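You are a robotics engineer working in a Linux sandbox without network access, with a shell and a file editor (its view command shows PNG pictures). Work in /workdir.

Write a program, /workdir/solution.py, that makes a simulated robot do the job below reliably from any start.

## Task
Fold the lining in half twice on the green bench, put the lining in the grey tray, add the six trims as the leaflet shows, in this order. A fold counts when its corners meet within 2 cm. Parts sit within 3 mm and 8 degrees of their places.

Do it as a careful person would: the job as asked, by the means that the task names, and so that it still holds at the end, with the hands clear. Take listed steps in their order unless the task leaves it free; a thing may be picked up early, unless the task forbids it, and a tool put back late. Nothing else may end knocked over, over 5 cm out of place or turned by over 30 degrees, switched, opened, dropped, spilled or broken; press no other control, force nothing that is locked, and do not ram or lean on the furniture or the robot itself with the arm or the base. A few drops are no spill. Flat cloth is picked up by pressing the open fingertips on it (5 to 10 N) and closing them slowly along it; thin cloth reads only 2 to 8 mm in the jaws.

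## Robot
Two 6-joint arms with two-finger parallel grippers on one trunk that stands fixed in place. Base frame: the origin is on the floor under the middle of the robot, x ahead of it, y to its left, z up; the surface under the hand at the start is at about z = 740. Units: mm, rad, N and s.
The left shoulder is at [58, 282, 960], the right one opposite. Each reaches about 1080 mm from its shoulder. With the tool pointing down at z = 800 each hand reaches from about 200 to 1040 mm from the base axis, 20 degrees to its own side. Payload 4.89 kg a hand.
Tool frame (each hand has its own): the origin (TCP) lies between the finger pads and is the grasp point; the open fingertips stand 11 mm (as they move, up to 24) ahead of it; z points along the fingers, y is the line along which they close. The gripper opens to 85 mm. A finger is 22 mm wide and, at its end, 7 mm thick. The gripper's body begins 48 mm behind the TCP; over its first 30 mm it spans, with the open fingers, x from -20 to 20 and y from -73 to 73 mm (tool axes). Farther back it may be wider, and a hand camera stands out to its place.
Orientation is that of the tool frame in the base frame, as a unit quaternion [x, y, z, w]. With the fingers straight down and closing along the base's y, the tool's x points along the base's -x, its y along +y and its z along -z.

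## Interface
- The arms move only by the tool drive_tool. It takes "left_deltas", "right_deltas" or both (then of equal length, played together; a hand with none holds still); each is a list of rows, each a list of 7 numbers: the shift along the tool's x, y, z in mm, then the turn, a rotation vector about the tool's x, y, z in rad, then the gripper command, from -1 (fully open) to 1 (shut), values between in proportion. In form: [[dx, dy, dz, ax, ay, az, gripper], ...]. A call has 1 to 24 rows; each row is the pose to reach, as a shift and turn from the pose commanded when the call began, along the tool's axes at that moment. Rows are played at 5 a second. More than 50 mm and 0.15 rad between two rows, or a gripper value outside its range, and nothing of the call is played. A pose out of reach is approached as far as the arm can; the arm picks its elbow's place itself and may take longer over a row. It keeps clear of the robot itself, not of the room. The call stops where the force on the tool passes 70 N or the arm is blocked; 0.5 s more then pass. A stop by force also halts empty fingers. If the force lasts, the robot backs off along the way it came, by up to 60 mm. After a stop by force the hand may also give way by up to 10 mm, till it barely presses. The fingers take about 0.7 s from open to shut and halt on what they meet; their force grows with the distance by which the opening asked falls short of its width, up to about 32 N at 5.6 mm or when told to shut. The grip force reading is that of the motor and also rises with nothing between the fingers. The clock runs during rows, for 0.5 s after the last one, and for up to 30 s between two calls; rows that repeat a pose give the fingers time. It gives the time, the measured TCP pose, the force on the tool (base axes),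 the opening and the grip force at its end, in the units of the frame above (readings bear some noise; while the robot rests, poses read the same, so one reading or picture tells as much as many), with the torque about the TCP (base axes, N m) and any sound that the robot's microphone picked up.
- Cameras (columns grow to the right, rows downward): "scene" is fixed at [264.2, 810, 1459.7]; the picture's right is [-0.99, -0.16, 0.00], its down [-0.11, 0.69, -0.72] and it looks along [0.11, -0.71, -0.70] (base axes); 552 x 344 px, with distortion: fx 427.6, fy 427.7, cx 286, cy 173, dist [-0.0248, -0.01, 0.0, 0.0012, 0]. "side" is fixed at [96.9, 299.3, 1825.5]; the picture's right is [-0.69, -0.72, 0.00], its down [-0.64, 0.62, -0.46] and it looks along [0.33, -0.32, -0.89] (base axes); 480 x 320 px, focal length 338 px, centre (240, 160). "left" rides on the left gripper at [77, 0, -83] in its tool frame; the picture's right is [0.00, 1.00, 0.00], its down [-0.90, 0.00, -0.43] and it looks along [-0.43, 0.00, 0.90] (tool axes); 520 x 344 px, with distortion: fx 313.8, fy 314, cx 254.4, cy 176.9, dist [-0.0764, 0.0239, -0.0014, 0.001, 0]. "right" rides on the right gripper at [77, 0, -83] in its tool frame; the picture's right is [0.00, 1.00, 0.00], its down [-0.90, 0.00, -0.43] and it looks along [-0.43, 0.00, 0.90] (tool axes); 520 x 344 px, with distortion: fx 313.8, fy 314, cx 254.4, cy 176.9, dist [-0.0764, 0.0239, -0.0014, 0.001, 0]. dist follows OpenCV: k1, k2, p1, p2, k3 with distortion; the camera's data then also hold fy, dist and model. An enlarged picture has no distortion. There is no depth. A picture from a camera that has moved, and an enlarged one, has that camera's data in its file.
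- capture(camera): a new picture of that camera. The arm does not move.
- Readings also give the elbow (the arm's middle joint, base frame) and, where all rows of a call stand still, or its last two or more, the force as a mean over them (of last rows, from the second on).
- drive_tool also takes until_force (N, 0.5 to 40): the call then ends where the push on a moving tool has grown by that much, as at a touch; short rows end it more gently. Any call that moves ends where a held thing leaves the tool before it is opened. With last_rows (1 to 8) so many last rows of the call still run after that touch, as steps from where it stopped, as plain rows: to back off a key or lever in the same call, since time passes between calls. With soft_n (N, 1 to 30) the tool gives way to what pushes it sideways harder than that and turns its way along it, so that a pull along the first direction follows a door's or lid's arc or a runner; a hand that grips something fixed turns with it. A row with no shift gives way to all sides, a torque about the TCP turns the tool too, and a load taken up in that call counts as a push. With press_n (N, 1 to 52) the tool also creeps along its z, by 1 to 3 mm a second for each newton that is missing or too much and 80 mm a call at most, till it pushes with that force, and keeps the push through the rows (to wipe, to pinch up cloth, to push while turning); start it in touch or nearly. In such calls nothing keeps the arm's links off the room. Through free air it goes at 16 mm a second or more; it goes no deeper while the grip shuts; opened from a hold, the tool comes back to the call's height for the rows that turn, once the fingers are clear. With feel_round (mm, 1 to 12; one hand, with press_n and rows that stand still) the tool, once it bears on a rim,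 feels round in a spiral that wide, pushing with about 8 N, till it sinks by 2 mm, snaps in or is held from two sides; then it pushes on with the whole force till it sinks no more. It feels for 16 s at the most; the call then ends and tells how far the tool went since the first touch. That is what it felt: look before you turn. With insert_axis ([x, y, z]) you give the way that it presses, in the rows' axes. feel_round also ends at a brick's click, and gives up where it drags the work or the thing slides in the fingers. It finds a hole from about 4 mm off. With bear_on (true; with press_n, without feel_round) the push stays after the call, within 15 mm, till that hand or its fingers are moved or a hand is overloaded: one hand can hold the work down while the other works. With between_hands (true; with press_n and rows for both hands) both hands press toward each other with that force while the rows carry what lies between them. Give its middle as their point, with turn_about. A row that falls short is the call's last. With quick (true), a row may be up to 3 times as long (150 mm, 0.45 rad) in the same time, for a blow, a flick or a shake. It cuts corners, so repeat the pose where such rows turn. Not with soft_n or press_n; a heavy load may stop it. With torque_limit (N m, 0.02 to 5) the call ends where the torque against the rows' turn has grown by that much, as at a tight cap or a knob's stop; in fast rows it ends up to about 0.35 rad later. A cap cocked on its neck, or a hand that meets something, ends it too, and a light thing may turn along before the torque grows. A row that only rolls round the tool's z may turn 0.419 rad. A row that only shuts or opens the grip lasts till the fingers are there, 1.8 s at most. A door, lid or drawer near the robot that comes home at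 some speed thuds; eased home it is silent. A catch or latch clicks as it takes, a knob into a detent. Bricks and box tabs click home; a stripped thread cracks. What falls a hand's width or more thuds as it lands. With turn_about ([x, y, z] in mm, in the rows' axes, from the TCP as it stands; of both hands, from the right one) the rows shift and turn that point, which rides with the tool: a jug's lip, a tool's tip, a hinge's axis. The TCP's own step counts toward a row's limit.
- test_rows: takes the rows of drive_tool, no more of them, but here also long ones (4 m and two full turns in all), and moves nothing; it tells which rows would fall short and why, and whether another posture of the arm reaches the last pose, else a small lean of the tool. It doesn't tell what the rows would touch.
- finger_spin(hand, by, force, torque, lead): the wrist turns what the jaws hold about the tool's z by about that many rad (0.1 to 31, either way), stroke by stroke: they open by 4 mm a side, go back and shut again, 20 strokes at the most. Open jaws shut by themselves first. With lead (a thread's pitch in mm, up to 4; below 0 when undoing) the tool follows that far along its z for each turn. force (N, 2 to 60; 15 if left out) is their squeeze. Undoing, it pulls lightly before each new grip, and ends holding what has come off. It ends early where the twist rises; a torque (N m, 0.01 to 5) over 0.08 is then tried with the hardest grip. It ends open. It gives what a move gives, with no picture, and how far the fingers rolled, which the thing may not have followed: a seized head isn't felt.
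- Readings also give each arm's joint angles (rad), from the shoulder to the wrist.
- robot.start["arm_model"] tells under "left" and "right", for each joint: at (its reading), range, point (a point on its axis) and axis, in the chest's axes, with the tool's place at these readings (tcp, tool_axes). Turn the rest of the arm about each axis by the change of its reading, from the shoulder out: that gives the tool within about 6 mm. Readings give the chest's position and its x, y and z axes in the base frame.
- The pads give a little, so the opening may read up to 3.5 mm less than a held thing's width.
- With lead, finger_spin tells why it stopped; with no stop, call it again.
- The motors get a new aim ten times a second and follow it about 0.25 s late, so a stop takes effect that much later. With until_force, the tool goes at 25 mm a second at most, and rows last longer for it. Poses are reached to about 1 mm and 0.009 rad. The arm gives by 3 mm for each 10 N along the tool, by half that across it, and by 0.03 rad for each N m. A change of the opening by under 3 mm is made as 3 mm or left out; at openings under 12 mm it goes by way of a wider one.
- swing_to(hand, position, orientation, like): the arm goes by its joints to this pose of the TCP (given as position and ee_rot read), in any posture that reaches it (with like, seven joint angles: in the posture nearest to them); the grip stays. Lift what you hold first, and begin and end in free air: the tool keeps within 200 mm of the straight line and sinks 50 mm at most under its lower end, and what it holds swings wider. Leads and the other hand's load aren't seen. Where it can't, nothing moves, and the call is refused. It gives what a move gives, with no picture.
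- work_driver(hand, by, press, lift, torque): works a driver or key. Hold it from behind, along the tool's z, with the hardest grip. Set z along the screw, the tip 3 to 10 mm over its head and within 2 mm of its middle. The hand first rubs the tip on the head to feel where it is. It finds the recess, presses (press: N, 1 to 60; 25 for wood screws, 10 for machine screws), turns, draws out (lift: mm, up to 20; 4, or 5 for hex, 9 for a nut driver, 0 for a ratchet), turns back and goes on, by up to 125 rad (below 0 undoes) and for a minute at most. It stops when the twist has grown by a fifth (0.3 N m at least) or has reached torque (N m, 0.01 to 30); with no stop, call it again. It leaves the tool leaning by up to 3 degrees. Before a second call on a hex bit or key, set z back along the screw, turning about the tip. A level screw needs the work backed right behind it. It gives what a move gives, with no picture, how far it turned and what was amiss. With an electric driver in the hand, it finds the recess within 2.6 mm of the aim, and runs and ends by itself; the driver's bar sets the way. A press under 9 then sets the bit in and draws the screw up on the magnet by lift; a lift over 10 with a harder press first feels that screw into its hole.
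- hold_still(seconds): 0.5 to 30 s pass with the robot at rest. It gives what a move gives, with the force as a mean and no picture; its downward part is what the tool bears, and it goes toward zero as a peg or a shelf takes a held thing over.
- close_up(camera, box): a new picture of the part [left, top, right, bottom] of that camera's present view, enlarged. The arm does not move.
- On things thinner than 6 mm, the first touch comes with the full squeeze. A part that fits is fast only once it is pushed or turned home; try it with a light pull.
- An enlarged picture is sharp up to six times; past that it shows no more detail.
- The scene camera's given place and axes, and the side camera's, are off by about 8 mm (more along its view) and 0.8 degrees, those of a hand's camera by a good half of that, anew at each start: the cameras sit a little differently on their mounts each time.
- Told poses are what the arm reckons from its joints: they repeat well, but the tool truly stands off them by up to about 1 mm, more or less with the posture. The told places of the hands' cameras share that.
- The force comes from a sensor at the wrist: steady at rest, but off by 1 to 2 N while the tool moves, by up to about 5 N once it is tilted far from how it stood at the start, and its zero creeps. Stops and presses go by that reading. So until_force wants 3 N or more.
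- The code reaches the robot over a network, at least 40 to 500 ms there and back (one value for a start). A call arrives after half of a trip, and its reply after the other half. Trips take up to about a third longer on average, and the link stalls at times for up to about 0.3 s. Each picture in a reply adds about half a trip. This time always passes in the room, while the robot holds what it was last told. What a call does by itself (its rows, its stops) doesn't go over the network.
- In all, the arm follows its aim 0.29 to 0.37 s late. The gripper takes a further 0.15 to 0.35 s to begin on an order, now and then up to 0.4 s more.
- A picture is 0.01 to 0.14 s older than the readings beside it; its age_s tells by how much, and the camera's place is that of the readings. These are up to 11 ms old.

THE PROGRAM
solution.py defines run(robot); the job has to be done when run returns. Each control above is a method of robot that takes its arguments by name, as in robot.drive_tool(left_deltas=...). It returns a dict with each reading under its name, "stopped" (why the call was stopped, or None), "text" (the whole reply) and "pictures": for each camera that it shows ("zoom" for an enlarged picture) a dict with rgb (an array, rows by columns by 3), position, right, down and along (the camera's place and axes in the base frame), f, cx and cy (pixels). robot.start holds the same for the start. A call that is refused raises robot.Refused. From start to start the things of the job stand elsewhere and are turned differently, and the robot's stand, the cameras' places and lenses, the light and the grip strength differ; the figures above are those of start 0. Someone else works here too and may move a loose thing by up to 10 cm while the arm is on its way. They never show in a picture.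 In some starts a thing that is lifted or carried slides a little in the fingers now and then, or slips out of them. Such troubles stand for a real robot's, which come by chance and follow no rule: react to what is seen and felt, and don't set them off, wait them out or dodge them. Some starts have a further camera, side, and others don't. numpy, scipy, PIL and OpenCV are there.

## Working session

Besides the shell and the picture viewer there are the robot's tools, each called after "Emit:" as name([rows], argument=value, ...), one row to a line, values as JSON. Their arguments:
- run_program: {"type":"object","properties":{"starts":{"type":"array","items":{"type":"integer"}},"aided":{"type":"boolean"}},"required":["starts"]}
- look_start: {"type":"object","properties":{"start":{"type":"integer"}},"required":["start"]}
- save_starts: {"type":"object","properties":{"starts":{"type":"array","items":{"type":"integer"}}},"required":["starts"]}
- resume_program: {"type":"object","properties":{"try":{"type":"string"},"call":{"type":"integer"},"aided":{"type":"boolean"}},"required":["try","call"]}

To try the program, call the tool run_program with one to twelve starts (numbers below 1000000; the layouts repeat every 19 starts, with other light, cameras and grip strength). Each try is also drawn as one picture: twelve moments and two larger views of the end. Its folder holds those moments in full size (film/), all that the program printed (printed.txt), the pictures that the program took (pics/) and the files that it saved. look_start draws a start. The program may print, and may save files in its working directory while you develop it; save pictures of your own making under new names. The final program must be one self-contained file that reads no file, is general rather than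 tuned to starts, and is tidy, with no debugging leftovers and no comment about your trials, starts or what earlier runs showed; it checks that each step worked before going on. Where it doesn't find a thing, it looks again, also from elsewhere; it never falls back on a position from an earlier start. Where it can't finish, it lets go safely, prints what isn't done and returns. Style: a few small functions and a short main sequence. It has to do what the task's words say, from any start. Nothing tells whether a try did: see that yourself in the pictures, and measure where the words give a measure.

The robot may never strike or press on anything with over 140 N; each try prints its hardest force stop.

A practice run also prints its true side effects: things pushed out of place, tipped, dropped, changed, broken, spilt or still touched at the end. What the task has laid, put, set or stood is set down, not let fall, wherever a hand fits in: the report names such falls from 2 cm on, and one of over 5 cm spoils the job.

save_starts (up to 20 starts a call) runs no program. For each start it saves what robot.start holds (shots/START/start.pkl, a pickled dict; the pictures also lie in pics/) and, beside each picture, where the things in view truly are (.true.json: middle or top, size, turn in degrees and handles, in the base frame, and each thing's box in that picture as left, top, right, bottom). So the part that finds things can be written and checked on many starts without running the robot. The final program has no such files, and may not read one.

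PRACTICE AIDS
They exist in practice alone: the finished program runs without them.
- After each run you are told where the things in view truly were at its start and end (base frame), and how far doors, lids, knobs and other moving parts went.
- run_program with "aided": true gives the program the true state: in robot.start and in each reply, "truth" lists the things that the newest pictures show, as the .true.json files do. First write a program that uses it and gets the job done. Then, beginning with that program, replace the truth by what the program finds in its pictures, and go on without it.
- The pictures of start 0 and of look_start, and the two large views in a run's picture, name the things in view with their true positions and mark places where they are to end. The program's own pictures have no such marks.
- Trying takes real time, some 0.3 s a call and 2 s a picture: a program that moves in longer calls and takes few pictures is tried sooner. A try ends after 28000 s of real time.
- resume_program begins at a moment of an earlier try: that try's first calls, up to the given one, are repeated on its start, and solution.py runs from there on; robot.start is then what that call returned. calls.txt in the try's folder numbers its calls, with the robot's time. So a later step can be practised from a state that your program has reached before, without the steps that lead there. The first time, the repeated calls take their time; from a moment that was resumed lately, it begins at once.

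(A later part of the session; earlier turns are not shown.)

```bash
cd /workdir; cat dev/p5_fold.py; cat dev/e56.py; cat dev/dbg.py
```

```text
# ---------------------------------------------------------------- folding the lining

V = dict(pace=13, depth=28., tip=-4, away=(-75, 0, 50), glide=[(215, 148, 0), (135, 118, 3), (40, 32, 10), (0, 8, 10)], speed=20, tuck=999, lift=(53, -58, 132), swing=32, tilt=60, azimuth=-100, ll=11, over=7, slack=9, a1=30, h3=12, regrip=44, sweep=((25, 20, 1), (45, 25, 0.5)))


def first_fold(rig, bench, ends):
    """Lifts the lining by the ends of its middle line and drapes it towards the robot; tells where the crease ends."""
    across = ends['left'] - ends['right']
    half = np.linalg.norm(across) / 2
    pinch(rig, {hand: (end - SIGN[hand] * unit(across) * INSET, tool(heading(across) - 90 - 90 * SIGN[hand]))
                for hand, end in ends.items()}, 42.)
    crease = np.array([max(370, bench.site[0] - 115), bench.site[1]])

    def poses(hand, *way):
        return [off_body(hand, at(crease + [x, SIGN[hand] * (half - INSET)], BENCH + height),
                         turn(Y, -trail * (hand == 'right')) @ tool(-90 * SIGN[hand])) for x, height, trail in way]

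    rig.move({hand: [(rig.place(hand) + 155 * Z, None), *poses(hand, V['glide'][0])] for hand in HANDS}, step=15)
    rig.wait(1.5)
    holding(rig, HANDS)
    note('hang')
    rig.move({hand: poses(hand, *V['glide'][1:]) for hand in HANDS}, step=V['speed'])
    end = rig.tips('left')[:2]
    rig.grip(HANDS, 8, 14, 24, 24, 24)
    rig.move({hand: [(rig.place(hand) - rig.axes(hand)[:, 2] * 45, None)] for hand in HANDS}, step=8)
    return end


def is_strip(lining):
    return np.abs(lining.size - [SIDE / 2 + 3, SIDE + 4]).max() < 9 and lining.fill > 0.94


def raise_end(rig, end):
    """The right hand takes the standing crease at its left end and lifts it; tells where the two corners stand out."""
    rig.opening['right'] = V['regrip']
    rig.move({'right': [by_tips(at(end, BENCH + height), tool(90)) for height in (150, 30)]})
    rig.go('right', *by_tips(at(end, BENCH + 5), tool(90)), step=8)
    rig.grip(['right'], *np.linspace(V['regrip'], 0, 8)[1:], 0, 0, 0)
    holding(rig, ['right'])
    lift = [by_tips(at(end, BENCH) + np.multiply(V['lift'], [k * k, k * k, k]),
                    turn(Y, -20 * k) @ turn(X, V['swing'] * k) @ tool(90)) for k in (1 / 3, 2 / 3, 1)]
    for attempt in range(3):
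        rig.move({'right': lift[1::-1] + lift[1:] if attempt else lift}, step=10)
        holding(rig, ['right'])
        corner, parted = sight_corners(rig)
        if parted < 18:
            break
    return corner


def sight_corners(rig):
    """Where the raised corners are, seen from two sides, and how far they have parted."""
    top = rig.tips('right') - INSET * rig.axes('right')[:, 0]
    guess = top + 135 * rig.axes('right')[:, 2]
    rig.opening['left'] = 60
    rig.go('left', guess + [0, 150, 190], tool(45, -25))
    places, rays, parted = [], [], 0
    for aside in (-15, 115):
        rig.go('left', guess + [aside, 75, 125], tool(90, -42))
        rig.wait()
        view = rig.look('left')
        tips = hanging_tips(view, guess)
        places, rays = places + [view.place], rays + [unit(tips.mean(0))]
        parted = max(parted, np.linalg.norm(np.ptp(tips, axis=0)) * np.linalg.norm(guess - view.place))
    corner, miss = meeting(places, rays)
    note('corner', corner, round(miss), round(parted), top)
    if miss > 12 or abs(np.linalg.norm(corner - top) - 140) > 25:
        raise Failed('the corners of the lining were not found')
    return corner, parted


def take_corners(rig, corner):
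    """The left hand takes both layers beside the raised corners; tells how far from the corners it holds them."""
    top = rig.tips('right') - INSET * rig.axes('right')[:, 0]
    pointing = at(bearing(V['azimuth']) * np.sin(np.radians(V['tilt'])), -np.cos(np.radians(V['tilt'])))

    def grasp(back):
        down = unit(corner - top)
        up = -unit(down - pointing * (down @ pointing))
        return by_tips(corner - 30 * down + pointing * (20 - back), np.c_[up, np.cross(pointing, up), pointing])

    rig.go('left', *grasp(45), step=30)
    rig.go('left', *grasp(0), step=8)
    rig.grip(['left'], *np.linspace(60, 0, 10)[1:], 0, 0, 0)
    holding(rig, HANDS)
    note('held', rig)
    return np.abs((corner - rig.tips('left')) @ rig.axes('left'))[[0, 2]]


def sight_tail(rig, guess):
    """The outer corner of the strip's end that lies on the bench, and the direction of that end."""
    rig.wait()
    seen = Lining(rig.look('left'), BENCH + 3)
    corner = min(seen.corners(), key=lambda c: np.linalg.norm(c.place - guess)) if seen.area else None
    if corner is None or np.linalg.norm(corner.place - guess) > 45:
        raise Failed('the other end of the lining was not seen')
    edges = [unit(corner.place - seen.outline[(corner.index + k) % len(seen.outline)]) for k in (-70, 70)]
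    return corner.place, max(edges, key=lambda edge: edge[0])


def second_fold(rig, bench, strip, inset):
    """Draws the strip towards the tray by its held end, and lays this end on the other."""
    width = np.linalg.norm(rig.tips('left') - rig.tips('right')) - 3

    def tips(xy, height, over, trail, ahead=X[:2], slack=0):
        """Both hands' fingertips and axes; `over` is how far the end has been turned over, in degrees."""
        square = turn(Z, heading(ahead))
        return {'left': (at(xy, BENCH + height), square @ turn(Y, V['ll']) @ turn(X, trail) @ tool()),
                'right': (at(xy - ahead * (width - slack), BENCH + height + 2),
                          square @ turn(Y, np.interp(over, [135, 170], [-18, -10])) @ tool(90 - over))}

    def carry(*stages):
        rig.move({hand: [by_tips(*stage[hand]) for stage in stages] for hand in HANDS}, step=12)
        holding(rig, HANDS)

    x = strip.edge(strip.middle, strip.ahead)[0] - inset[0]
    tail = np.array([x + inset[0], np.clip(-200, *bench.site[1] + [-40, 35])])
    start = {hand: (rig.tips(hand), rig.axes(hand)) for hand in HANDS}
    level = tips(np.array([x, start['right'][0][1] + 20]), 115, 55, -30)
    stages = []
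    for k in np.linspace(0.2, 1, 5):
        mixed = {hand: start[hand][0] * (1 - k) + level[hand][0] * k for hand in HANDS}
        mixed['left'] = mixed['right'] + unit(mixed['left'] - mixed['right']) * width
        stages.append({hand: (mixed[hand], blend(start[hand][1], level[hand][1], k)) for hand in HANDS})
    carry(*stages, tips(np.array([x, tail[1] + 170]), 150, 70, -15), tips(np.array([x, tail[1] + 150]), 185, 85, -2))
    corner, ahead = sight_tail(rig, tail)
    trail = next(t for t in range(V['a1'], -1, -3) if t < 3 or np.linalg.norm(
        wrist('left', *by_tips(*tips(corner - [inset[0], -inset[1]], 12, 180, t, ahead)['left']))[0][:2] - SHOULDER['left']) < REACH)
    for leg, stages in enumerate(([(130, 140, 100, 0.2, 0), (65, 100, 135, 0.5, 0.5), (35, 62, 155, 0.8, 1)],
                                  [(12, 38, 172, 1, 1), (0, 12, 180, 1, 1)])):
        if leg:
            corner, ahead = sight_tail(rig, corner)
        back = leftward(ahead)
        goal = corner - ahead * (inset[0] + 5) + back * (inset[1] + V['over'])
        note('tail', corner, heading(ahead), width, inset, trail)
        carry(*[tips(goal + back * short, height, over, trail * share, ahead, 9 * slack) for short, height, over, share, slack in stages])
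    note('down', rig)
    rig.grip(['right'], 8, 14, 20, 20, 20)
    out = -unit(rig.axes('right')[:, 2] + 0.2 * at(ahead, 0))
    rig.shift(['right'], 45 * out, step=6)
    rig.shift(['right'], 60 * Z)
    rig.go('right', *off_body('right', rig.tips('right') + V['away'], rig.axes('right')))
    rig.shift(['right'], 120 * Z)
    rig.grip(['left'], 8, 14, 20, 20, 20)
    rig.move({'left': [by_tips(*tips(goal - back * way, height, 180, trail * share, ahead)['left']) for way, height, share in V['sweep']]}, step=5)
    rig.shift(['left'], 40 * Z, step=10)
    rig.move({'left': [(rig.place('left') + [20, 30, 80], None), (rig.place('left') + [40, 300, 200], tool())]})
    return corner + (back - ahead) * SIDE / 4


def is_packet(lining):
    return np.abs(lining.size - SIDE / 2 - 5).max() < 16 and lining.fill > 0.88


def put_in_tray(rig, packet, home, back):
    """Gathers the packet's spine between the fingers and draws it over the tray's wall, to lie at `home`."""
    spine = packet.edge(packet.middle, packet.across)
    depth, opening = V['depth'], V['depth'] + 10.
    axes = tool(heading(packet.ahead))
    pinch(rig, {'left': (spine + packet.across * (opening / 2 - depth), turn(at(packet.ahead, 0), V['tip']) @ axes)}, opening, -1)
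    held = rig.tips('left')[:2]
    end, square = home + back * (packet.size[1] / 2 - depth + 8), tool(heading(back) - 90)
    rig.move({'left': [by_tips(at(held + packet.across * far, BENCH + height), axes) for far, height in ((5, 25), (25, 50))] +
              [by_tips(at(end - back * short, BENCH + height), square) for short, height in ((150, 50), (40, 42), (0, 16))]}, step=12)
    holding(rig, ['left'])
    rig.grip(['left'], 8, 14, 20, 26, 26, 26)
    rig.shift(['left'], 80 * Z, step=15)
trace('find_lining', 'first_fold', 'raise_end', 'take_corners', 'second_fold', 'put_in_tray', 'survey', 'put_down', 'opening_pull', 'towing_pull', state=('pinch', 'slide'))
def run(robot):
    V.update(variant([dict()], 'e56'))
    rig = Rig(robot); bench = survey(rig); keep(rig, bench); log('site', bench.site, 'spot', bench.spot, 'wall', bench.wall)
    try:
        tray = find_tray(rig); park(rig, 'left')
        ends = spread_out(rig, bench); tlog('RESULT flat'); flat = tcorners()
        end = first_fold(rig, bench, ends)
        strip = find_lining(rig, end + [60, -140]); tlog('RESULT strip ' + str(is_strip(strip)) + str(strip.size))
        order(flat, ends)
        if not is_strip(strip): return
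        middle = second_fold(rig, bench, strip, take_corners(rig, raise_end(rig, end)))
        packet = find_lining(rig, middle); layers('packet ' + _short(packet).split('[\'')[0], packet.ahead); tlog('RESULT packet')
        rig.look_at('right', at(packet.middle, BENCH), 280); park(rig, 'right')
        home = tray.point([-60, 0, 0])[:2]
        put_in_tray(rig, packet, home, tray.axes[:2, 1])
        packet = Lining(rig.look_at('left', at(home, BENCH), 300), 750); layers('tray ' + _short(packet).split('[\'')[0], packet.ahead); tlog('RESULT tray')
    except Failed as e:
        log('RESULT FAILED', e, st(rig)); rig.look('left'); rig.look('right')
    except Exception as e:
        import traceback; log('RESULT CRASH', traceback.format_exc()[-300:]); return
_fl = find_lining
def find_lining(rig, *a):
    if rig.state['clock'] > 520: raise RuntimeError('time')
    return _fl(rig, *a)


import pickle, time, functools, os
np.set_printoptions(precision=1, suppress=True, linewidth=200)
_log = open('log.txt', 'a'); _t0 = time.time(); _n = [0]; _calls = [0]; _rig = [None]
def log(*a): print(*a, file=_log, flush=True)
def truth(name, state=None):
    return [t for t in (state or _last[0]).get('truth') or [] if t['name'] == name]
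_last = [{}]; CAP = [420]
def st(rig, hands=HANDS):
    return ' '.join(f"{h[0]}{rig.place(h)} F{rig.force(h)} g{rig.gap(h)}/{rig.state[h + '_grip_force']}" for h in hands)
class _Robot:
    def __init__(s, r): s._r = r; s.start = _last[0] = r.start; s.Refused = r.Refused
    def __getattr__(s, k):
        def f(**kw):
            _calls[0] += 1
            if _calls[0] > CAP[0]: raise SystemExit('calls')
            r = getattr(s._r, k)(**kw)
            if r.get('truth'): _last[0] = r
            if k in ('capture', 'close_up'):
                _n[0] += 1
                cam = kw['camera']
                pickle.dump({'r': r, 'fix': _rig[0].fix.get(cam) if _rig[0] else None, 'hand': cam}, open(f's{_n[0]:03d}_{cam[0]}.pkl', 'wb'))
                cv2.imwrite(f's{_n[0]:03d}_{cam[0]}.png', next(iter(r['pictures'].values()))['rgb'][:, :, ::-1])
            elif k != 'test_rows':
                extra = [l for l in r['text'].split('\n') if not any(w in l for w in ('_position', '_ee_rot', '_force', '_torque', '_gap', 'joint', 'elbow', 'chest', 'clock', 'mean force', 'stops so far', 'hardest press'))]
                extra = [l[:260] for l in extra + [l for l in r['text'].split('\n') if 'short' in l or 'reach' in l or 'other arm' in l] if 'stopped in' not in l]
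                if r.get('stopped') or extra: log(f"    !call {_calls[0]} {k} {[(a, b) for a, b in kw.items() if 'deltas' not in a]} stopped={str(r.get('stopped'))[:75]} {extra}")
            return r
        return f
_init = Rig.__init__
def _rinit(s, robot):
    _init(s, _Robot(robot)); _rig[0] = s
Rig.__init__ = _rinit
def _short(a):
    if isinstance(a, (Rig, Bench)): return ''
    if isinstance(a, Corner): return f'C{a.place} d{a.doubt:.1f}'
    if isinstance(a, Lining):
        t = truth('lining')
        return f"L area {a.area / 9.6e4:.2f} c{a.centre} size{a.size} fill {a.fill:.3f} rot {heading(a.ahead):.0f} {[_short(c) for c in a.corners()[:4]]}" + (f" TRUE {[[int(x) for x in c] for c in t[0]['own_corners']]} open {t[0]['lies_open']}" if t else '')
    if isinstance(a, dict): return str({k: _short(v) for k, v in a.items()})
    if isinstance(a, (tuple, list)): return '(' + ' '.join(_short(v) for v in a) + ')'
    if isinstance(a, np.ndarray) and a.size > 6: return ''
    if isinstance(a, float): return f'{a:.1f}'
    if hasattr(a, '__dict__'): return type(a).__name__ + str({k: _short(v) for k, v in a.__dict__.items() if isinstance(v, (float, int, str, np.ndarray)) and np.size(v) < 7})
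    return str(a)
def trace(*names, state=()):
    for name in names + tuple(state):
        def wrap(f, name=name):
            def g(*a, **k):
                c = _calls[0]
                try: r = f(*a, **k)
                except Failed as e: log(f'{name} FAILED {e}'); raise
                rig = _rig[0]
                log(f"[{c}-{_calls[0]} s{_n[0]} t{rig.state['clock']:.0f} r{time.time() - _t0:.0f}] {name} {' '.join(_short(x) for x in a)} {_short(k) if k else ''} -> {_short(r) if r is not None else ''}", st(rig) if name in state else '')
                return r
            return g
        if name in globals(): globals()[name] = wrap(globals()[name])
def keep(rig, bench, **more):
    pickle.dump(dict(fix=rig.fix, bench=bench.__dict__, **more), open('keep.pkl', 'wb'))
def restore(rig, run):
    import glob
    k = pickle.load(open(glob.glob(f'/workdir/runs/{run}/keep.pkl')[0], 'rb'))
    rig.fix = k['fix']; b = Bench.__new__(Bench); b.__dict__.update(k['bench'])
    for h in HANDS: rig.opening[h] = 0. if rig.state[h + '_grip_force'] > 8 else rig.gap(h)
    return b
def variant(table, name):
    import fcntl
    with open(f'/workdir/tmp/count_{name}', 'a+') as f:
        fcntl.flock(f, fcntl.LOCK_EX); f.seek(0); n = len(f.read()); f.write('x')
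    v = table[n % len(table)]; log('VARIANT', n, v); return v
def tcorners():
    return np.array(truth('lining')[0]['own_corners'])
def tlog(tag):
    t = truth('lining')[0]; c = tcorners()
    log(tag, [[int(x) for x in p] for p in c], 'sides', [int(np.linalg.norm(c[i] - c[i - 1])) for i in range(4)], 'open', t['lies_open'], 'top', t['top_z'], {k: v for k, v in t.items() if k not in ('name', 'centre', 'corners', 'top_z', 'own_corners', 'lies_open', 'box')})

def spread():
    c = tcorners(); return int(max(np.linalg.norm(a - b) for a in c for b in c))
def rel(tag):
    c = tcorners(); log('REL', tag, [[int(x) for x in p] for p in c - c.mean(0)], 'at', c.mean(0).astype(int), 'spread', spread(), 'top', truth('lining')[0]['top_z'])
TN = {'webbing roll': 'small webbing roll', 'thread cone': 'small thread cone', 'zip tape roll': 'zip tape roll', 'bobbin': 'wound bobbin', 'buckle': 'strap buckle', 'tray': 'grey tray'}
def _sight(s):
    t = [t for t in truth(TN[s.shape.name]) if 'centre' in t]
    t = min(t, key=lambda t: np.linalg.norm(t['centre'] - s.middle)) if t else None
    return f"<{s.shape.name[:3]} {s.score:.2f} {s.middle} t{s.tilt:.0f}" + (f" err{s.middle - t['centre']} t{t['tilt']}" + (f" y{heading(s.axes[:, 0]):.1f}/{t['yaw'] + 90}>" if s.shape is TRAY else '>') if t else ' unseen>')
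def note(tag, *a):
    rig = _rig[0]
    if tag in ('guess', 'grasp', 'again', 'gripped', 'inhand', 'aside', 'seat', 'tray', 'down2', 'felt', 'seated', 'failed'):
        return log(f"  [{_calls[0]} s{_n[0]} t{rig.state['clock']:.0f}] {tag}", *[_sight(x) if isinstance(x, Sighting) else round(x, 2) if isinstance(x, float) else ' | '.join(l for l in x.split('\n') if not re.match(r'(left|right|chest|clock)', l))[:400] if isinstance(x, str) else x for x in a])
    if tag in ('free', 'pressed'): log('  NOTE', tag, st(rig))
    elif tag == 'leg': log('  NOTE', tag, st(rig, ['right']))
    elif tag == 'step':
        rig.look('left'); rel(f'{a[0]} ' + st(rig, ['left']))
    elif tag == 'spine':
        rig.look('left'); rel('spine ' + st(rig, ['left']))
    elif tag == 'edge': rel(f'edge {a[0]} ' + st(rig, ['right']))
    elif tag == 'hang':
        rig.look('left'); log('  NOTE hang', [[int(x) for x in c - rig.tips('left') * [1, 0, 1]] for c in tcorners()])
    elif tag in ('held', 'down'):
        rig.look('left'); c = tcorners(); k = np.argsort(np.linalg.norm(c - rig.tips('left'), axis=1))
        log('  NOTE', tag, [(c[i] - rig.tips('left')) @ rig.axes('left') for i in k[:2]], st(rig))
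    else: log('  NOTE', tag, *a, 'TRUE', [[int(x) for x in p] for p in tcorners()] if truth('lining') else '')
def layout(robot):
    import json, glob
    mine = {t['name']: np.array(t['centre']) for t in robot.start['truth'] if 'centre' in t}
    def far(n):
        things = json.load(open(glob.glob(f'/workdir/shots/{n}/**/*scene*.true.json', recursive=True)[0]))['things']
        return sum(np.linalg.norm(mine[t['name']] - t['centre']) for t in things if t['name'] in ('lining', 'zip tape roll') and t['name'] in mine)
    return min(range(19), key=far)
def survey_left(rig):
    park(rig, *HANDS)
    pictures = [rig.look_at('left', np.array(target, float), *how).picture for target, *how in SURVEY]
    rig.fix['left'] = mount_error(pictures); pickle.dump(dict(fix=rig.fix), open('keep.pkl', 'wb'))
    return [View(p, rig.fix['left']) for p in pictures]
_order = []
def layers(tag, ahead=None, hand='left'):
    """offsets of L2, L3, L4 from L1 in the frame (ahead, leftward)"""
    rig = _rig[0]
    if ahead is None: rig.look(hand); ahead = bearing(heading(rig.axes(hand)[:, 1]) - 90)
    if not truth('lining'): return log('LAY', tag, 'unseen')
    c = tcorners(); R = np.c_[ahead, leftward(ahead)]
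    if not _order:
        b = int(np.argmin(c[:, 2])); n = sorted([(b + 1) % 4, (b + 3) % 4], key=lambda j: c[j, 2])
        _order.extend([b, n[0], (b + 2) % 4, n[1]])
    d = (c[_order][:, :2] - c[_order[0], :2]) @ R
    log('LAY', tag, *['(%d,%d)' % tuple(np.round(p)) for p in d[1:]], '=', spread(), 'z', (c[_order, 2] - 740).astype(int), 'L1', ((c[_order[0], :2] - rig.tips(hand)[:2]) @ R).astype(int), 'g', rig.gap(hand), 'F', rig.force(hand))
def order(flat, ends):
    """L1..L4 from the flat lining: near right, far right, far left, near left"""
    side = unit(ends['left'] - ends['right']); mid = (ends['left'] + ends['right']) / 2
    u, v = (flat[:, :2] - mid) @ -leftward(side), (flat[:, :2] - mid) @ side
    _order[:] = [int(np.argmax(a * u + b * v)) for a, b in ((-1, -1), (1, -1), (1, 1), (-1, 1))]
    log('ORDER', _order, 'heading', round(heading(side) - 90))
```

```bash
cd /workdir; cat dev/p6_trimsee.py; cat dev/p7_trims.py
```

```text
# ---------------------------------------------------------------- seeing the tray and the trims

PLATE = 757.            # height of the tray's plate, which carries the pegs
RANDOM = np.random.default_rng(0)


def ring(radius, z, count, centre=(0, 0), span=180):
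    """An edge is a list of short strokes, each a pair of points."""
    return [[at(centre + radius * bearing(a + more), z) for more in (-1, 1)] for a in (np.arange(count) * 2 + 1) * span / count - span]


def line(start, end, count):
    return [[np.add(start, np.subtract(end, start) * (k + more) / count) for more in (0.4, 0.6)] for k in range(count)]


def frame(xs, ys, z, count):
    corners = [(xs[0], ys[0], z), (xs[1], ys[0], z), (xs[1], ys[1], z), (xs[0], ys[1], z)]
    return sum((line(corners[k - 1], corners[k], count) for k in range(4)), [])


def flanks(upper, lower, count):
    """The sides of a round thing, between two (radius, z); x points towards the camera."""
    return sum((line((0, way * upper[0], upper[1]), (0, way * lower[0], lower[1]), count) for way in (1, -1)), [])


class Shape:
    """A thing in its own frame: its edges, and points that have its colour. A trim's origin is the middle of its top."""

    def __init__(self, name, edges, colour=None, body=(), width=0., height=0., round_=True):
        self.name, self.edges, self.colour, self.body = name, np.array(edges), colour, np.array(body)
        self.width, self.height, self.round = width, height, round_


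def spool(name, colour, radii, height):
    edges = sum((ring(radius, 0, 24) for radius in radii), ring(radii[0], -height, 12, span=80))
    return Shape(name, edges + flanks((radii[0], 0), (radii[0], -height), 4), colour,
                 np.mean(ring(0.7 * radii[0], -height / 4, 12), 1), 2 * radii[0], height)


WEBBING = spool('webbing roll', 'black', (28, 11.2, 9), 25)
ZIP_TAPE = spool('zip tape roll', 'blue', (25, 8.4, 6), 30)
BOBBIN = spool('bobbin', 'white', (12.6, 2.9), 11.5)
CONE = Shape('thread cone', ring(11.1, 0, 20) + ring(6.5, 0, 12) + ring(11.1, -8.5, 8, span=80) + ring(17.5, -14, 16) +
             ring(23.5, -67, 10, span=80) + ring(21.5, -72, 8, span=80) + ring(21.5, -78, 8, span=80) +
             flanks((17.5, -14), (23.5, -67), 10), 'red', np.mean(ring(15, -40, 12), 1), 38, 78)
BUCKLE = Shape('buckle', frame((-16, 16), (-32, 32), 0, 10) + frame((-16, 16), (-32, 32), -10, 8) +
               frame((-13.5, 13.5), (19, 28.6), 0, 4) + frame((-13.5, 13.5), (-19, -28.6), 0, 4), 'dark',
               np.mean(frame((-13, 13), (-17, 17), -2, 3), 1), 33, 10.3, False)
PEGS = [(130, 85, 35, 6.5), (133, 0, 51, 4), (130, -85, 34, 3.4), (74, 40, 20, 1.3), (74, 95, 20, 1.3)]
POCKET = np.array([75., -45.])
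TRAY = Shape('tray', frame((-165, 45), (-125, 125), 10, 16) + line((40, -120, 10), (40, 120, 10), 10) +
             line((165, -125, 0), (165, 125, 0), 20) + sum((line((55, y, 0), (165, y, 0), 10) for y in (-125, 125)), []) +
             sum((ring(radius, z, 8, (x, y)) for x, y, z, radius in PEGS), []) +
             sum((frame(POCKET[0] + np.array([-a, a]), POCKET[1] + np.array([-b, b]), 8.2, 4)
                  for a, b in ((17.15, 32.8), (20, 35.7))), []), round_=False)


def tints(rgb, grey):
    """Where a picture has each trim's colour, judged against the grey of the tray."""
    red, green, blue = np.moveaxis(np.log((cv2.GaussianBlur(rgb, (0, 0), 1.) + 4.) / (grey + 4)), -1, 0)
    plain = (np.abs(red - blue) < 0.25) & (green - red < 0.17)
    return {'black': plain & (green < -0.6), 'dark': plain & (green < 0.15), 'white': plain & (green > -0.5),
            'blue': (blue - red > 0.7) & (blue > green), 'red': red - green > 0.55}


def sample(image, pixels):
    flat = np.clip(pixels, -9, 9999).astype(np.float32).reshape(len(pixels), -1, 2)
    return cv2.remap(image, flat, None, cv2.INTER_LINEAR, borderMode=cv2.BORDER_REPLICATE).reshape(*pixels.shape[:-1], -1)


def match(views, shape, places, axes, reach):
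    """For each pose, how well the pictures change across the shape's edges (0 to 1), looking `reach` to either side."""
    total = count = 0
    for view in views:
        facing = axes
        if shape.round:
            side = np.cross(axes[..., 2], view.place - places + 1e-3)
            side /= np.linalg.norm(side, axis=1, keepdims=True)
            facing = np.stack([np.cross(side, axes[..., 2]), side, axes[..., 2]], -1)
        strokes = view.pixels(places[:, None] + shape.edges.reshape(-1, 3) @ np.swapaxes(facing, 1, 2))
        middle, along = (strokes[:, ::2] + strokes[:, 1::2]) / 2, strokes[:, ::2] - strokes[:, 1::2]
        step = max(round(2 * reach * view.lens[0, 0] / np.linalg.norm(places.mean(0) - view.place)) / 2, 1.)
        along *= step / (np.linalg.norm(along, axis=-1, keepdims=True) + 1e-9)
        shade = view.shade(step / 2)
        cross, run = (np.linalg.norm(sample(shade, middle + way) - sample(shade, middle - way), axis=-1)
                      for way in (along[..., ::-1] * [1, -1], along))
        shown = view.shows(middle)
        total, count = total + np.sum(shown * np.maximum(cross - run, 0) / (cross + 0.3), 1), count + shown.sum(1)
    return total / np.maximum(count, 60)


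class Sighting:
    """A shape at a pose, refined until its edges lie on those in the pictures; `doubt` is in mm and degrees."""

    def __init__(self, views, shape, place, axes, doubt, finest=0.3):
        self.shape, self.place, self.axes = shape, place, axes
        self.refine(views, doubt, finest)

    def refine(self, views, doubt, finest=0.3):
        shape, place, axes = self.shape, self.place, self.axes
        centre, spread = np.zeros(6), np.diag(np.square(doubt, dtype=float))
        for reach in [*np.geomspace(max(doubt[0], finest), finest, 10)] + [finest] * 4:
            tries = RANDOM.multivariate_normal(centre, spread, 240, check_valid='ignore')
            scores = match(views, shape, place + tries[:, :3], Rotation.from_rotvec(tries[:, 3:], degrees=True).as_matrix() @ axes, reach)
            best = tries[np.argsort(-scores)[:30]]
            centre, spread = best.mean(0), 0.8 * (best - centre).T @ (best - centre) / 30 + 0.15 * spread
        self.score = scores.max()
        self.place, self.axes = place + centre[:3], Rotation.from_rotvec(centre[3:], degrees=True).as_matrix() @ axes
        self.up = self.axes[:, 2]
        self.tilt = np.degrees(np.arccos(np.clip(self.up[2], -1, 1)))
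        self.middle = self.place - self.up * shape.height / 2

    def point(self, own):
        return self.place + np.asarray(own) @ self.axes.T

    def cloud(self):
        return self.point(self.shape.edges.mean(1))


def grid(xs, ys, step):
    return np.stack(np.meshgrid(np.arange(*xs, step), np.arange(*ys, step)), -1).reshape(-1, 2)


def likeliest(places, scores, count, apart):
    """The indices of the best scores whose places lie that far apart."""
    scores, chosen = scores.copy(), []
    while len(chosen) < count and len(scores) and scores.max() > 0:
        chosen.append(np.argmax(scores))
        scores[np.linalg.norm(places - places[chosen[-1]], axis=1) < apart] = 0
    return chosen


def tray_in(views):
    """The tray, wherever it stands in front of the robot."""
    xy = grid((330, 640), (-60, 340), 6)
    places, turns = np.c_[xy, np.full(len(xy), PLATE)], [turn(Z, yaw) for yaw in range(-20, 21, 4)]
    scores = np.array([match(views, TRAY, places, axes[None], 4) for axes in turns])
    return max((Sighting(views, TRAY, places[k], turns[scores[:, k].argmax()], (3, 3, 0, 0, 0, 1.5), 1)
                for k in likeliest(places, scores.max(0), 4, 12)), key=lambda tray: tray.score)


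def trims_in(views, shape, grey, spots, toppled):
    """Where among `spots` such a trim may be, the likeliest first; with `toppled`, also on its side."""
    masks = [tints(view.rgb, grey)[shape.colour].astype(np.float32) for view in views]

    def coloured(places, axes):
        pixels = [view.pixels(places[:, None] + shape.body @ np.swapaxes(axes, 1, 2)) for view in views]
        return np.max([np.mean(sample(mask, uv)[..., 0] * view.shows(uv), 1) for view, mask, uv in zip(views, masks, pixels)], 0)

    rests = [(turn(Z, yaw), shape.height) for yaw in (range(1) if shape.round else range(0, 180, 12))]
    rests += [(turn(Z, yaw) @ turn(Y, 93), shape.width / 2) for yaw in range(0, 360, 15) if shape.round and toppled]
    poses = []
    for axes, height in rests:
        places = np.c_[spots, np.full(len(spots), BENCH + 7 + height)]
        places = places[coloured(places, axes[None]) > 0.6]
        if len(places):
            scores = match(views, shape, places, np.tile(axes, (len(places), 1, 1)), 3)
            poses += [(scores[k], places[k], axes) for k in likeliest(places, scores, 6, 20)]
    if not poses:
        return []
    scores, places, axes = map(np.array, zip(*poses))
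    found = [Sighting(views, shape, places[k], axes[k], (3, 3, 6, 8, 8, 6), 1) for k in likeliest(places, scores, 4, 20)]
    for trim in found:
        trim.score *= min(coloured(trim.place[None], trim.axes[None])[0] / 0.8, 1)
    return sorted(found, key=lambda trim: -trim.score)


# ---------------------------------------------------------------- adding the trims

# In the leaflet's order: the trim, its seat on the tray, the height of the peg or pocket there.
KIT = [(shape, np.array(seat[:2], float), seat[2])
       for shape, seat in zip((WEBBING, CONE, ZIP_TAPE, BOBBIN, BOBBIN, BUCKLE), PEGS + [(*POCKET, 8)])]
GRIP_DEPTH = {WEBBING: 20, CONE: 38, ZIP_TAPE: 19, BOBBIN: 10, BUCKLE: 8.5}
SURE = {WEBBING: 0.45, CONE: 0.25, ZIP_TAPE: 0.45, BOBBIN: 0.45, BUCKLE: 0.33}
LEAFLET = np.array([(172 + 0.57 * z, y, z - 17) for z in range(0, 200, 15) for y in range(-390, 40, 15)])


def clearance(place, axes, opening, cloud):
    """How near the left gripper and its camera come to any of those points."""
    seen = (cloud - place) @ axes
    back = reach_of_fingers(opening) - seen[:, 2]
    thick = np.interp(back, [35, 45, 95, 105], [11, 20, 20, 45])
    wide = np.interp(back, [0, 30, 45, 75], [opening / 2 + 8, opening / 2 + 14, opening / 2 + 32, opening / 6 + 60])
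    gaps = np.max([np.abs(seen[:, 0]) - thick, np.abs(seen[:, 1]) - wide, -back], 0)
    return min(gaps.min(), np.linalg.norm(seen - CAMERA_AT, axis=1).min() - 35)


def strain(place, axes, opening, cloud):
    """The cost of a pose for the left arm: out of its easy reach, near to things, or turned far."""
    centre, forearm, _ = wrist('left', place, axes)
    out, rolled = centre[:2] - SHOULDER['left'], abs(twist('left', place, axes))
    misses = [285 - np.linalg.norm(out), np.linalg.norm(out) - 850, 240 - abs(leftward(unit(out)) @ centre[:2]),
              850 - forearm[2], 3 * (rolled - 140), BENCH + 45 - (place + axes @ CAMERA_AT)[2]]
    return 10 * np.maximum(misses, 0).sum() + 6 * max(10 - clearance(place, axes, opening, cloud), 0) + rolled / 15


def easiest(rig, options):
    """Of options that begin with (cost, place, axes), the cheapest one that the left arm can reach from above."""
    for option in sorted(options, key=lambda option: option[0])[:40]:
        place, axes = option[1:3]
        if rig.reaches('left', rig.route('left', place - 50 * axes[:, 2] + 60 * Z, axes) + [(place - 3 * Z, axes)]):
            return option
    raise Failed('a place is out of reach')


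def two_looks(rig, target):
    """A whole and an enlarged picture of the target from either side."""
    return zip(*[(rig.look_at('left', target, 270, roll=roll), rig.look('left', [135, 95, 375, 255])) for roll in (25, -25)])


def find_tray(rig):
    """The tray, and its grey as the left camera sees it."""
    for target in ([500, 120], [460, 0], [460, 240]):
        rig.rise(['left'], TRAVEL - 150)
        tray = tray_in([rig.look_at('left', at(target, BENCH), 500)])
        if tray.score > 0.25:
            views, _ = two_looks(rig, tray.point([80, 0, 20]))
            tray.refine(views, (2, 2, 1, 0, 0, 0.5))
            plate = views[0].pixels(tray.point([[(57, y, 0) for y in range(0, 120, 5)]]))
            tray.grey = np.median(sample(views[0].rgb, plate)[0], 0)
            if tray.score > 0.3:
                return tray
    raise Failed('the tray was not found')


def fixtures(tray, placed):
    """Points on the tray, the leaflet behind it and the trims that are in their places."""
    trims = [at(seat, shape.height) + shape.edges.mean(1) for shape, seat, _ in placed]
    return tray.point(np.vstack([TRAY.edges.mean(1), LEAFLET, *trims]))


def sighted(views, shape, place, axes):
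    return max((Sighting(views, shape, place, axes, doubt) for doubt in ((3, 3, 4, 7, 7, 4), (2, 2, 3, 4, 4, 3))),
               key=lambda trim: trim.score)


def find_trim(rig, shape, tray, placed):
    """A loose trim of that shape, points on all that stands near it, and spots on the bare bench."""
    for aside, toppled in ((240, shape is CONE), (0, shape is CONE), (240, True), (0, True), (520, True), (-300, True)):
        rig.rise(['left'], TRAVEL - 150)
        views = [rig.look_at('left', tray.point([x, aside, 0]), 450) for x in (110, -70)]
        own = grid((-300, 300), (aside - 140, aside + 220), 4)
        loose = [(own[:, 0] < 170) | (own[:, 1] > 60)] + [np.linalg.norm(own - seat, axis=1) > 22 for _, seat, _ in placed]
        spots = tray.point(np.c_[own, 0 * own[:, 0]])[np.all(loose, 0), :2]
        spots = spots[spots[:, 0] > 220]
        for guess in trims_in(views, shape, tray.grey, spots, toppled)[:3]:
            if guess.score < 0.7 * SURE[shape]:
                break
            trim = sighted(list(two_looks(rig, guess.middle))[1], shape, guess.place, guess.axes)
            note('guess', guess, trim)
            if trim.score > SURE[shape] and all(np.linalg.norm(trim.middle - tray.point([*seat, 5])) > 12 for _, seat, _ in placed):
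                near = spots[np.linalg.norm(spots - trim.middle[:2], axis=1) < 130]
                others = [other.cloud() for kind in SURE for other in trims_in(views, kind, tray.grey, near, kind is CONE)[:2]
                          if other.score > SURE[kind] + 0.05 and np.linalg.norm(other.middle - trim.middle) > 22]
                return trim, np.vstack([fixtures(tray, placed)] + others), bare_spots(views, trim.middle[:2])
    raise Failed(f'the {shape.name} was not found')


def bare_spots(views, near):
    """Spots with room on the bare bench within the left hand's easy reach, the nearest first."""
    origin, size = np.array([200., -500.]), np.array([600., 1300.])
    bare = np.any([ndimage.binary_opening(is_bench(view.plan(origin, size, BENCH, 4.))) for view in views], 0)
    spots = np.argwhere(ndimage.distance_transform_edt(ndimage.binary_closing(bare)) > 17)[::7] * 4 + origin
    spots = spots[np.abs(np.linalg.norm(spots - SHOULDER['left'], axis=1) - 560) < 200]
    return spots[np.argsort(np.linalg.norm(spots - near, axis=1))]


def outside(cloud, middle, shape):
    """The points that do not belong to a peg or pocket which holds such a trim there."""
    return cloud[np.linalg.norm(cloud[:, :2] - middle[:2], axis=1) > (10 if shape.round else 42)]


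def grasps(trim):
    """The (cost, place, axes, width) of the ways to take a trim; with no cost it can go straight to its seat."""
    shape = trim.shape
    if trim.tilt > 45:
        tip = heading(trim.up)
        for lean in (55, 45, 20, 0, -20):
            for axes in (tool(tip, -lean), tool(tip + 180, lean)):
                yield 100 - lean, trim.middle + 3 * Z - 6 * axes[:, 2], axes, shape.width + 4
        return
    for yaw in range(0, 360, 10 if shape.round else 90):
        crosswise = not shape.round and yaw % 180 == 0
        width = 64 if crosswise else shape.width
        for lean in range(-50, 51, 10):
            axes = trim.axes @ tool(yaw, lean)
            tips = trim.point([0, 0, 11 * np.sin(np.radians(abs(lean))) - GRIP_DEPTH[shape]])
            yield 40 * crosswise + 30 * bool(lean) + abs(lean), tips - axes[:, 2] * reach_of_fingers(width), axes, width


def pick_up(rig, trim, cloud, tried):
    """Takes the trim in the left hand; tells its pose in the tool's frame, and whether it can go straight to its seat."""
    def cost(extra, place, axes, width):
        again = sum(abs(axes[:, 1] @ closing) > 0.85 for closing in tried)
        return extra + 50 * again + 20 * abs(axes[2, 1]) + strain(place, axes, min(width + 14, OPEN), cloud)

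    shape, cloud = trim.shape, outside(cloud, trim.middle, trim.shape)
    _, place, axes, width, extra = easiest(rig, [(cost(*grasp), *grasp[1:], grasp[0]) for grasp in grasps(trim)])
    note('grasp', extra, _, heading(axes[:, 1]) - 90, clearance(place, axes, width + 14, cloud))
    over = place - axes[:, 2] * (GRIP_DEPTH[shape] + 25)
    rig.opening['left'] = min(width + 14, OPEN)
    rig.move({'left': rig.route('left', over + 70 * Z, axes) + [(over, axes)]})
    again = Sighting([rig.look('left')], shape, trim.place, trim.axes, (1.5, 1.5, 1, 2, 2, 2))
    note('again', again, again.place - trim.place)
    if again.score < 0.6 * SURE[shape] or np.linalg.norm(again.place - trim.place) > 6:
        raise Failed(f'the {shape.name} has been moved')
    tried.append(axes[:, 1])
    rig.go('left', place, axes, until_force=5)
    short = np.linalg.norm(rig.place('left') - place)
    if short > GRIP_DEPTH[shape] * 0.6:
        raise Failed(f'the fingers could not get round the {shape.name}')
    if rig.touched():
        rig.shift(['left'], -1.5 * axes[:, 2])
    rig.grip(['left'], width + 6, width, width - 6, 0, 0)
    note('gripped', short, rig.gap('left'))
    if abs(rig.gap('left') + 1 - width) > 6:
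        raise Failed(f'the {shape.name} is not in the fingers')
    tried.clear()
    return (axes.T @ (trim.place - rig.place('left')) * [1, 0, 1], axes.T @ trim.axes), extra == 0 and short < 3


def in_hand(rig, view, shape, hold):
    """How the trim sits in the tool's frame: as it was taken, unless the picture shows that it has slid."""
    if rig.gap('left') < shape.width - 8:
        raise Failed(f'the {shape.name} has slipped out of the fingers')
    place, axes = rig.place('left'), rig.axes('left')
    top, turned = place + axes @ hold[0], axes @ hold[1]
    trim = max((Sighting([view], shape, top, turned, doubt) for doubt in ((1, 1, 1, 2, 2, 1), (3, 3, 3, 7, 7, 3))),
               key=lambda seen: seen.score)
    moved = np.array([trim.place - top, trim.point([0, 0, -shape.height]) - top + turned[:, 2] * shape.height])
    slid = np.linalg.norm(np.cross(moved, unit(top - view.place)), axis=1).max()
    note('inhand', trim, axes.T @ (trim.place - place), hold[0], np.degrees(axes.T @ trim.up)[:2], slid)
    if slid < 1.8 and np.linalg.norm(moved[0]) < 7:
        return hold
    pitch = np.degrees(np.cross(turned[:, 2], trim.up) @ axes[:, 1])
    return axes.T @ (trim.place - place) * [1, 0, 1], turn(Y, pitch) @ hold[1]


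def carrying(hold, place, axes):
    """The tool's pose that brings the held trim to that pose."""
    turned = axes @ hold[1].T
    return place - turned @ hold[0], turned


def carry(rig, shape, place, axes, cloud):
    """Takes the held trim to that pose of the tool, no higher than what stands on the way makes needful."""
    start = rig.place('left')
    way = start[:2] + np.linspace(0, 1, 40)[:, None] * (place - start)[:2]
    aside = np.linalg.norm(cloud[:, None, :2] - way, axis=2).min(1)
    below = max(shape.height - GRIP_DEPTH[shape], shape.width / 4) + FINGERS
    tops = cloud[:, 2] + np.interp(aside - shape.width / 2, [20, 30, 110, 120], [below + 10, -15, -45, -300])
    level = max(tops.max(), start[2] + 25, place[2])
    rig.go('left', at(start, level), step=25)
    rig.move({'left': rig.route('left', at(place, level), axes) + [(place, axes)]}, step=25)


def let_go(rig, width):
    rig.grip(['left'], *[min(width + more, OPEN) for more in (0, 4, 4, 4)])
    rig.shift(['left'], -35 * rig.axes('left')[:, 2], step=12)
    rig.shift(['left'], 50 * Z)


def give_up_hold(rig):
    """After a mishap: lowers whatever the left hand still holds until it stands, and draws the hand back."""
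    with suppress(Failed):
        if rig.opening['left'] == 0 and rig.gap('left') > 6:
            rig.go('left', at(rig.place('left'), BENCH + 20), until_force=4)
    with suppress(Failed):
        if rig.place('left')[2] < BENCH + 130:
            let_go(rig, max(rig.gap('left'), rig.opening['left'] - 4))


def set_aside(rig, shape, hold, cloud, spots):
    """Sets the held trim on the bare bench, upright if the hand can turn it so, to be taken afresh."""
    gap, options = rig.gap('left'), []
    upright = hold[1][2, 2] < -0.65
    for spot in spots[:40]:
        for yaw in range(0, 360, 15) if upright else [90]:
            axes = turn(Z, yaw) @ (np.eye(3) if upright else turn(Y, 90) @ turn(Z, heading(hold[1][2, :2])).T)
            place, axes = carrying(hold, at(spot, BENCH + (shape.height if upright else shape.width / 2 + 4)), axes)
            cost = strain(place, axes, gap + 12, cloud) + np.linalg.norm(spot - spots[0]) / 10
            options.append((cost + 8 * Rotation.from_matrix(axes @ rig.axes('left').T).magnitude(), place, axes))
    cost, place, axes = easiest(rig, options)
    note('aside', cost, place, axes[:, 2], heading(axes[:, 1]) - 90)
    carry(rig, shape, place + 30 * Z, axes, cloud)
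    if rig.go('left', place - 8 * Z, axes, until_force=4):
        rig.shift(['left'], 0.5 * Z)
    let_go(rig, gap + 6)


def put_on_seat(rig, shape, seat, rise, tray, hold, cloud):
    """Lowers the held trim on to its peg or into its pocket; tells whether it went home."""
    def pose(height):
        return carrying(hold, tray.point([*seat, shape.height + height]), tray.axes @ turn(Z, yaw))

    def home():
        return rig.place('left')[2] < pose(3.5)[0][2]

    around, options = outside(cloud, tray.point([*seat, 0]), shape), []
    for yaw in range(0, 360, 10 if shape.round else 180):
        options.append((strain(*pose(0), shape.width + 7, around), *pose(0), yaw))
    yaw = easiest(rig, options)[3]
    note('seat', heading(pose(0)[1][:, 1]) - 90, clearance(*pose(0), shape.width + 11, around))
    carry(rig, shape, *pose(rise + 18), cloud)
    for _ in range(3):
        rig.wait()
        view = rig.look('left')
        hold = in_hand(rig, view, shape, hold)
        before = tray.point([*seat, 0])
        tray.refine([view], (0.8, 0.8, 0, 0, 0, 0.2))
        note('tray', tray, tray.point([*seat, 0]) - before)
        rig.go('left', *pose(rise + 4), step=10)
        rig.go('left', *pose(-1), until_force=6)
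        note('down2', rig.place('left') - pose(0)[0], rig.force('left'), rig.touched())
        for feeling in ({}, {'feel_round': 4}):
            if not home():
                rig.drive({'left': [[0] * 7] * 14}, press_n=9, **feeling)
                note('felt', feeling, rig.place('left') - pose(0)[0], rig.force('left'))
        if home() and rig.gap('left') > shape.width - 8:
            let_go(rig, shape.width + 2)
            return True
        rig.go('left', at(rig.place('left'), pose(rise + 18)[0][2]), step=10)
    return False


def seated(rig, shape, seat, tray):
    """Whether such a trim sits properly on that seat; the pictures also tell where the tray is now."""
    rig.rise(['left'], TRAVEL - 200)
    whole, enlarged = two_looks(rig, tray.point([*seat, shape.height / 2]))
    tray.refine(whole, (2, 2, 0.3, 0, 0, 0.7))
    if tray.score < 0.25:
        vars(tray).update(vars(find_tray(rig)))
        whole, enlarged = two_looks(rig, tray.point([*seat, shape.height / 2]))
    trim = sighted(enlarged, shape, tray.point([*seat, shape.height]), tray.axes)
    off = trim.place - tray.point([*seat, shape.height])
    note('seated', tray, trim, off, half_turn(heading(trim.axes[:, 0]) - heading(tray.axes[:, 0])))
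    return trim.score > 0.8 * SURE[shape] and np.linalg.norm(off[:2]) < 3 and abs(off[2]) < 2.8 and trim.tilt < 7


def add_trim(rig, tray, placed):
    """Puts the next trim after those `placed` in its place."""
    shape, seat, rise = KIT[len(placed)]
    tried, offered = [], False
    for _ in range(12):
        try:
            if offered and seated(rig, shape, seat, tray):
                return
            offered = False
            trim, cloud, spots = find_trim(rig, shape, tray, placed)
            hold, offered = pick_up(rig, trim, cloud, tried)
            if not (offered and put_on_seat(rig, shape, seat, rise, tray, hold, cloud)):
                set_aside(rig, shape, hold, cloud, spots)
        except Failed as e:
            note('failed', e)
            give_up_hold(rig)
    raise Failed(f'the {shape.name} could not be put in its place')
```

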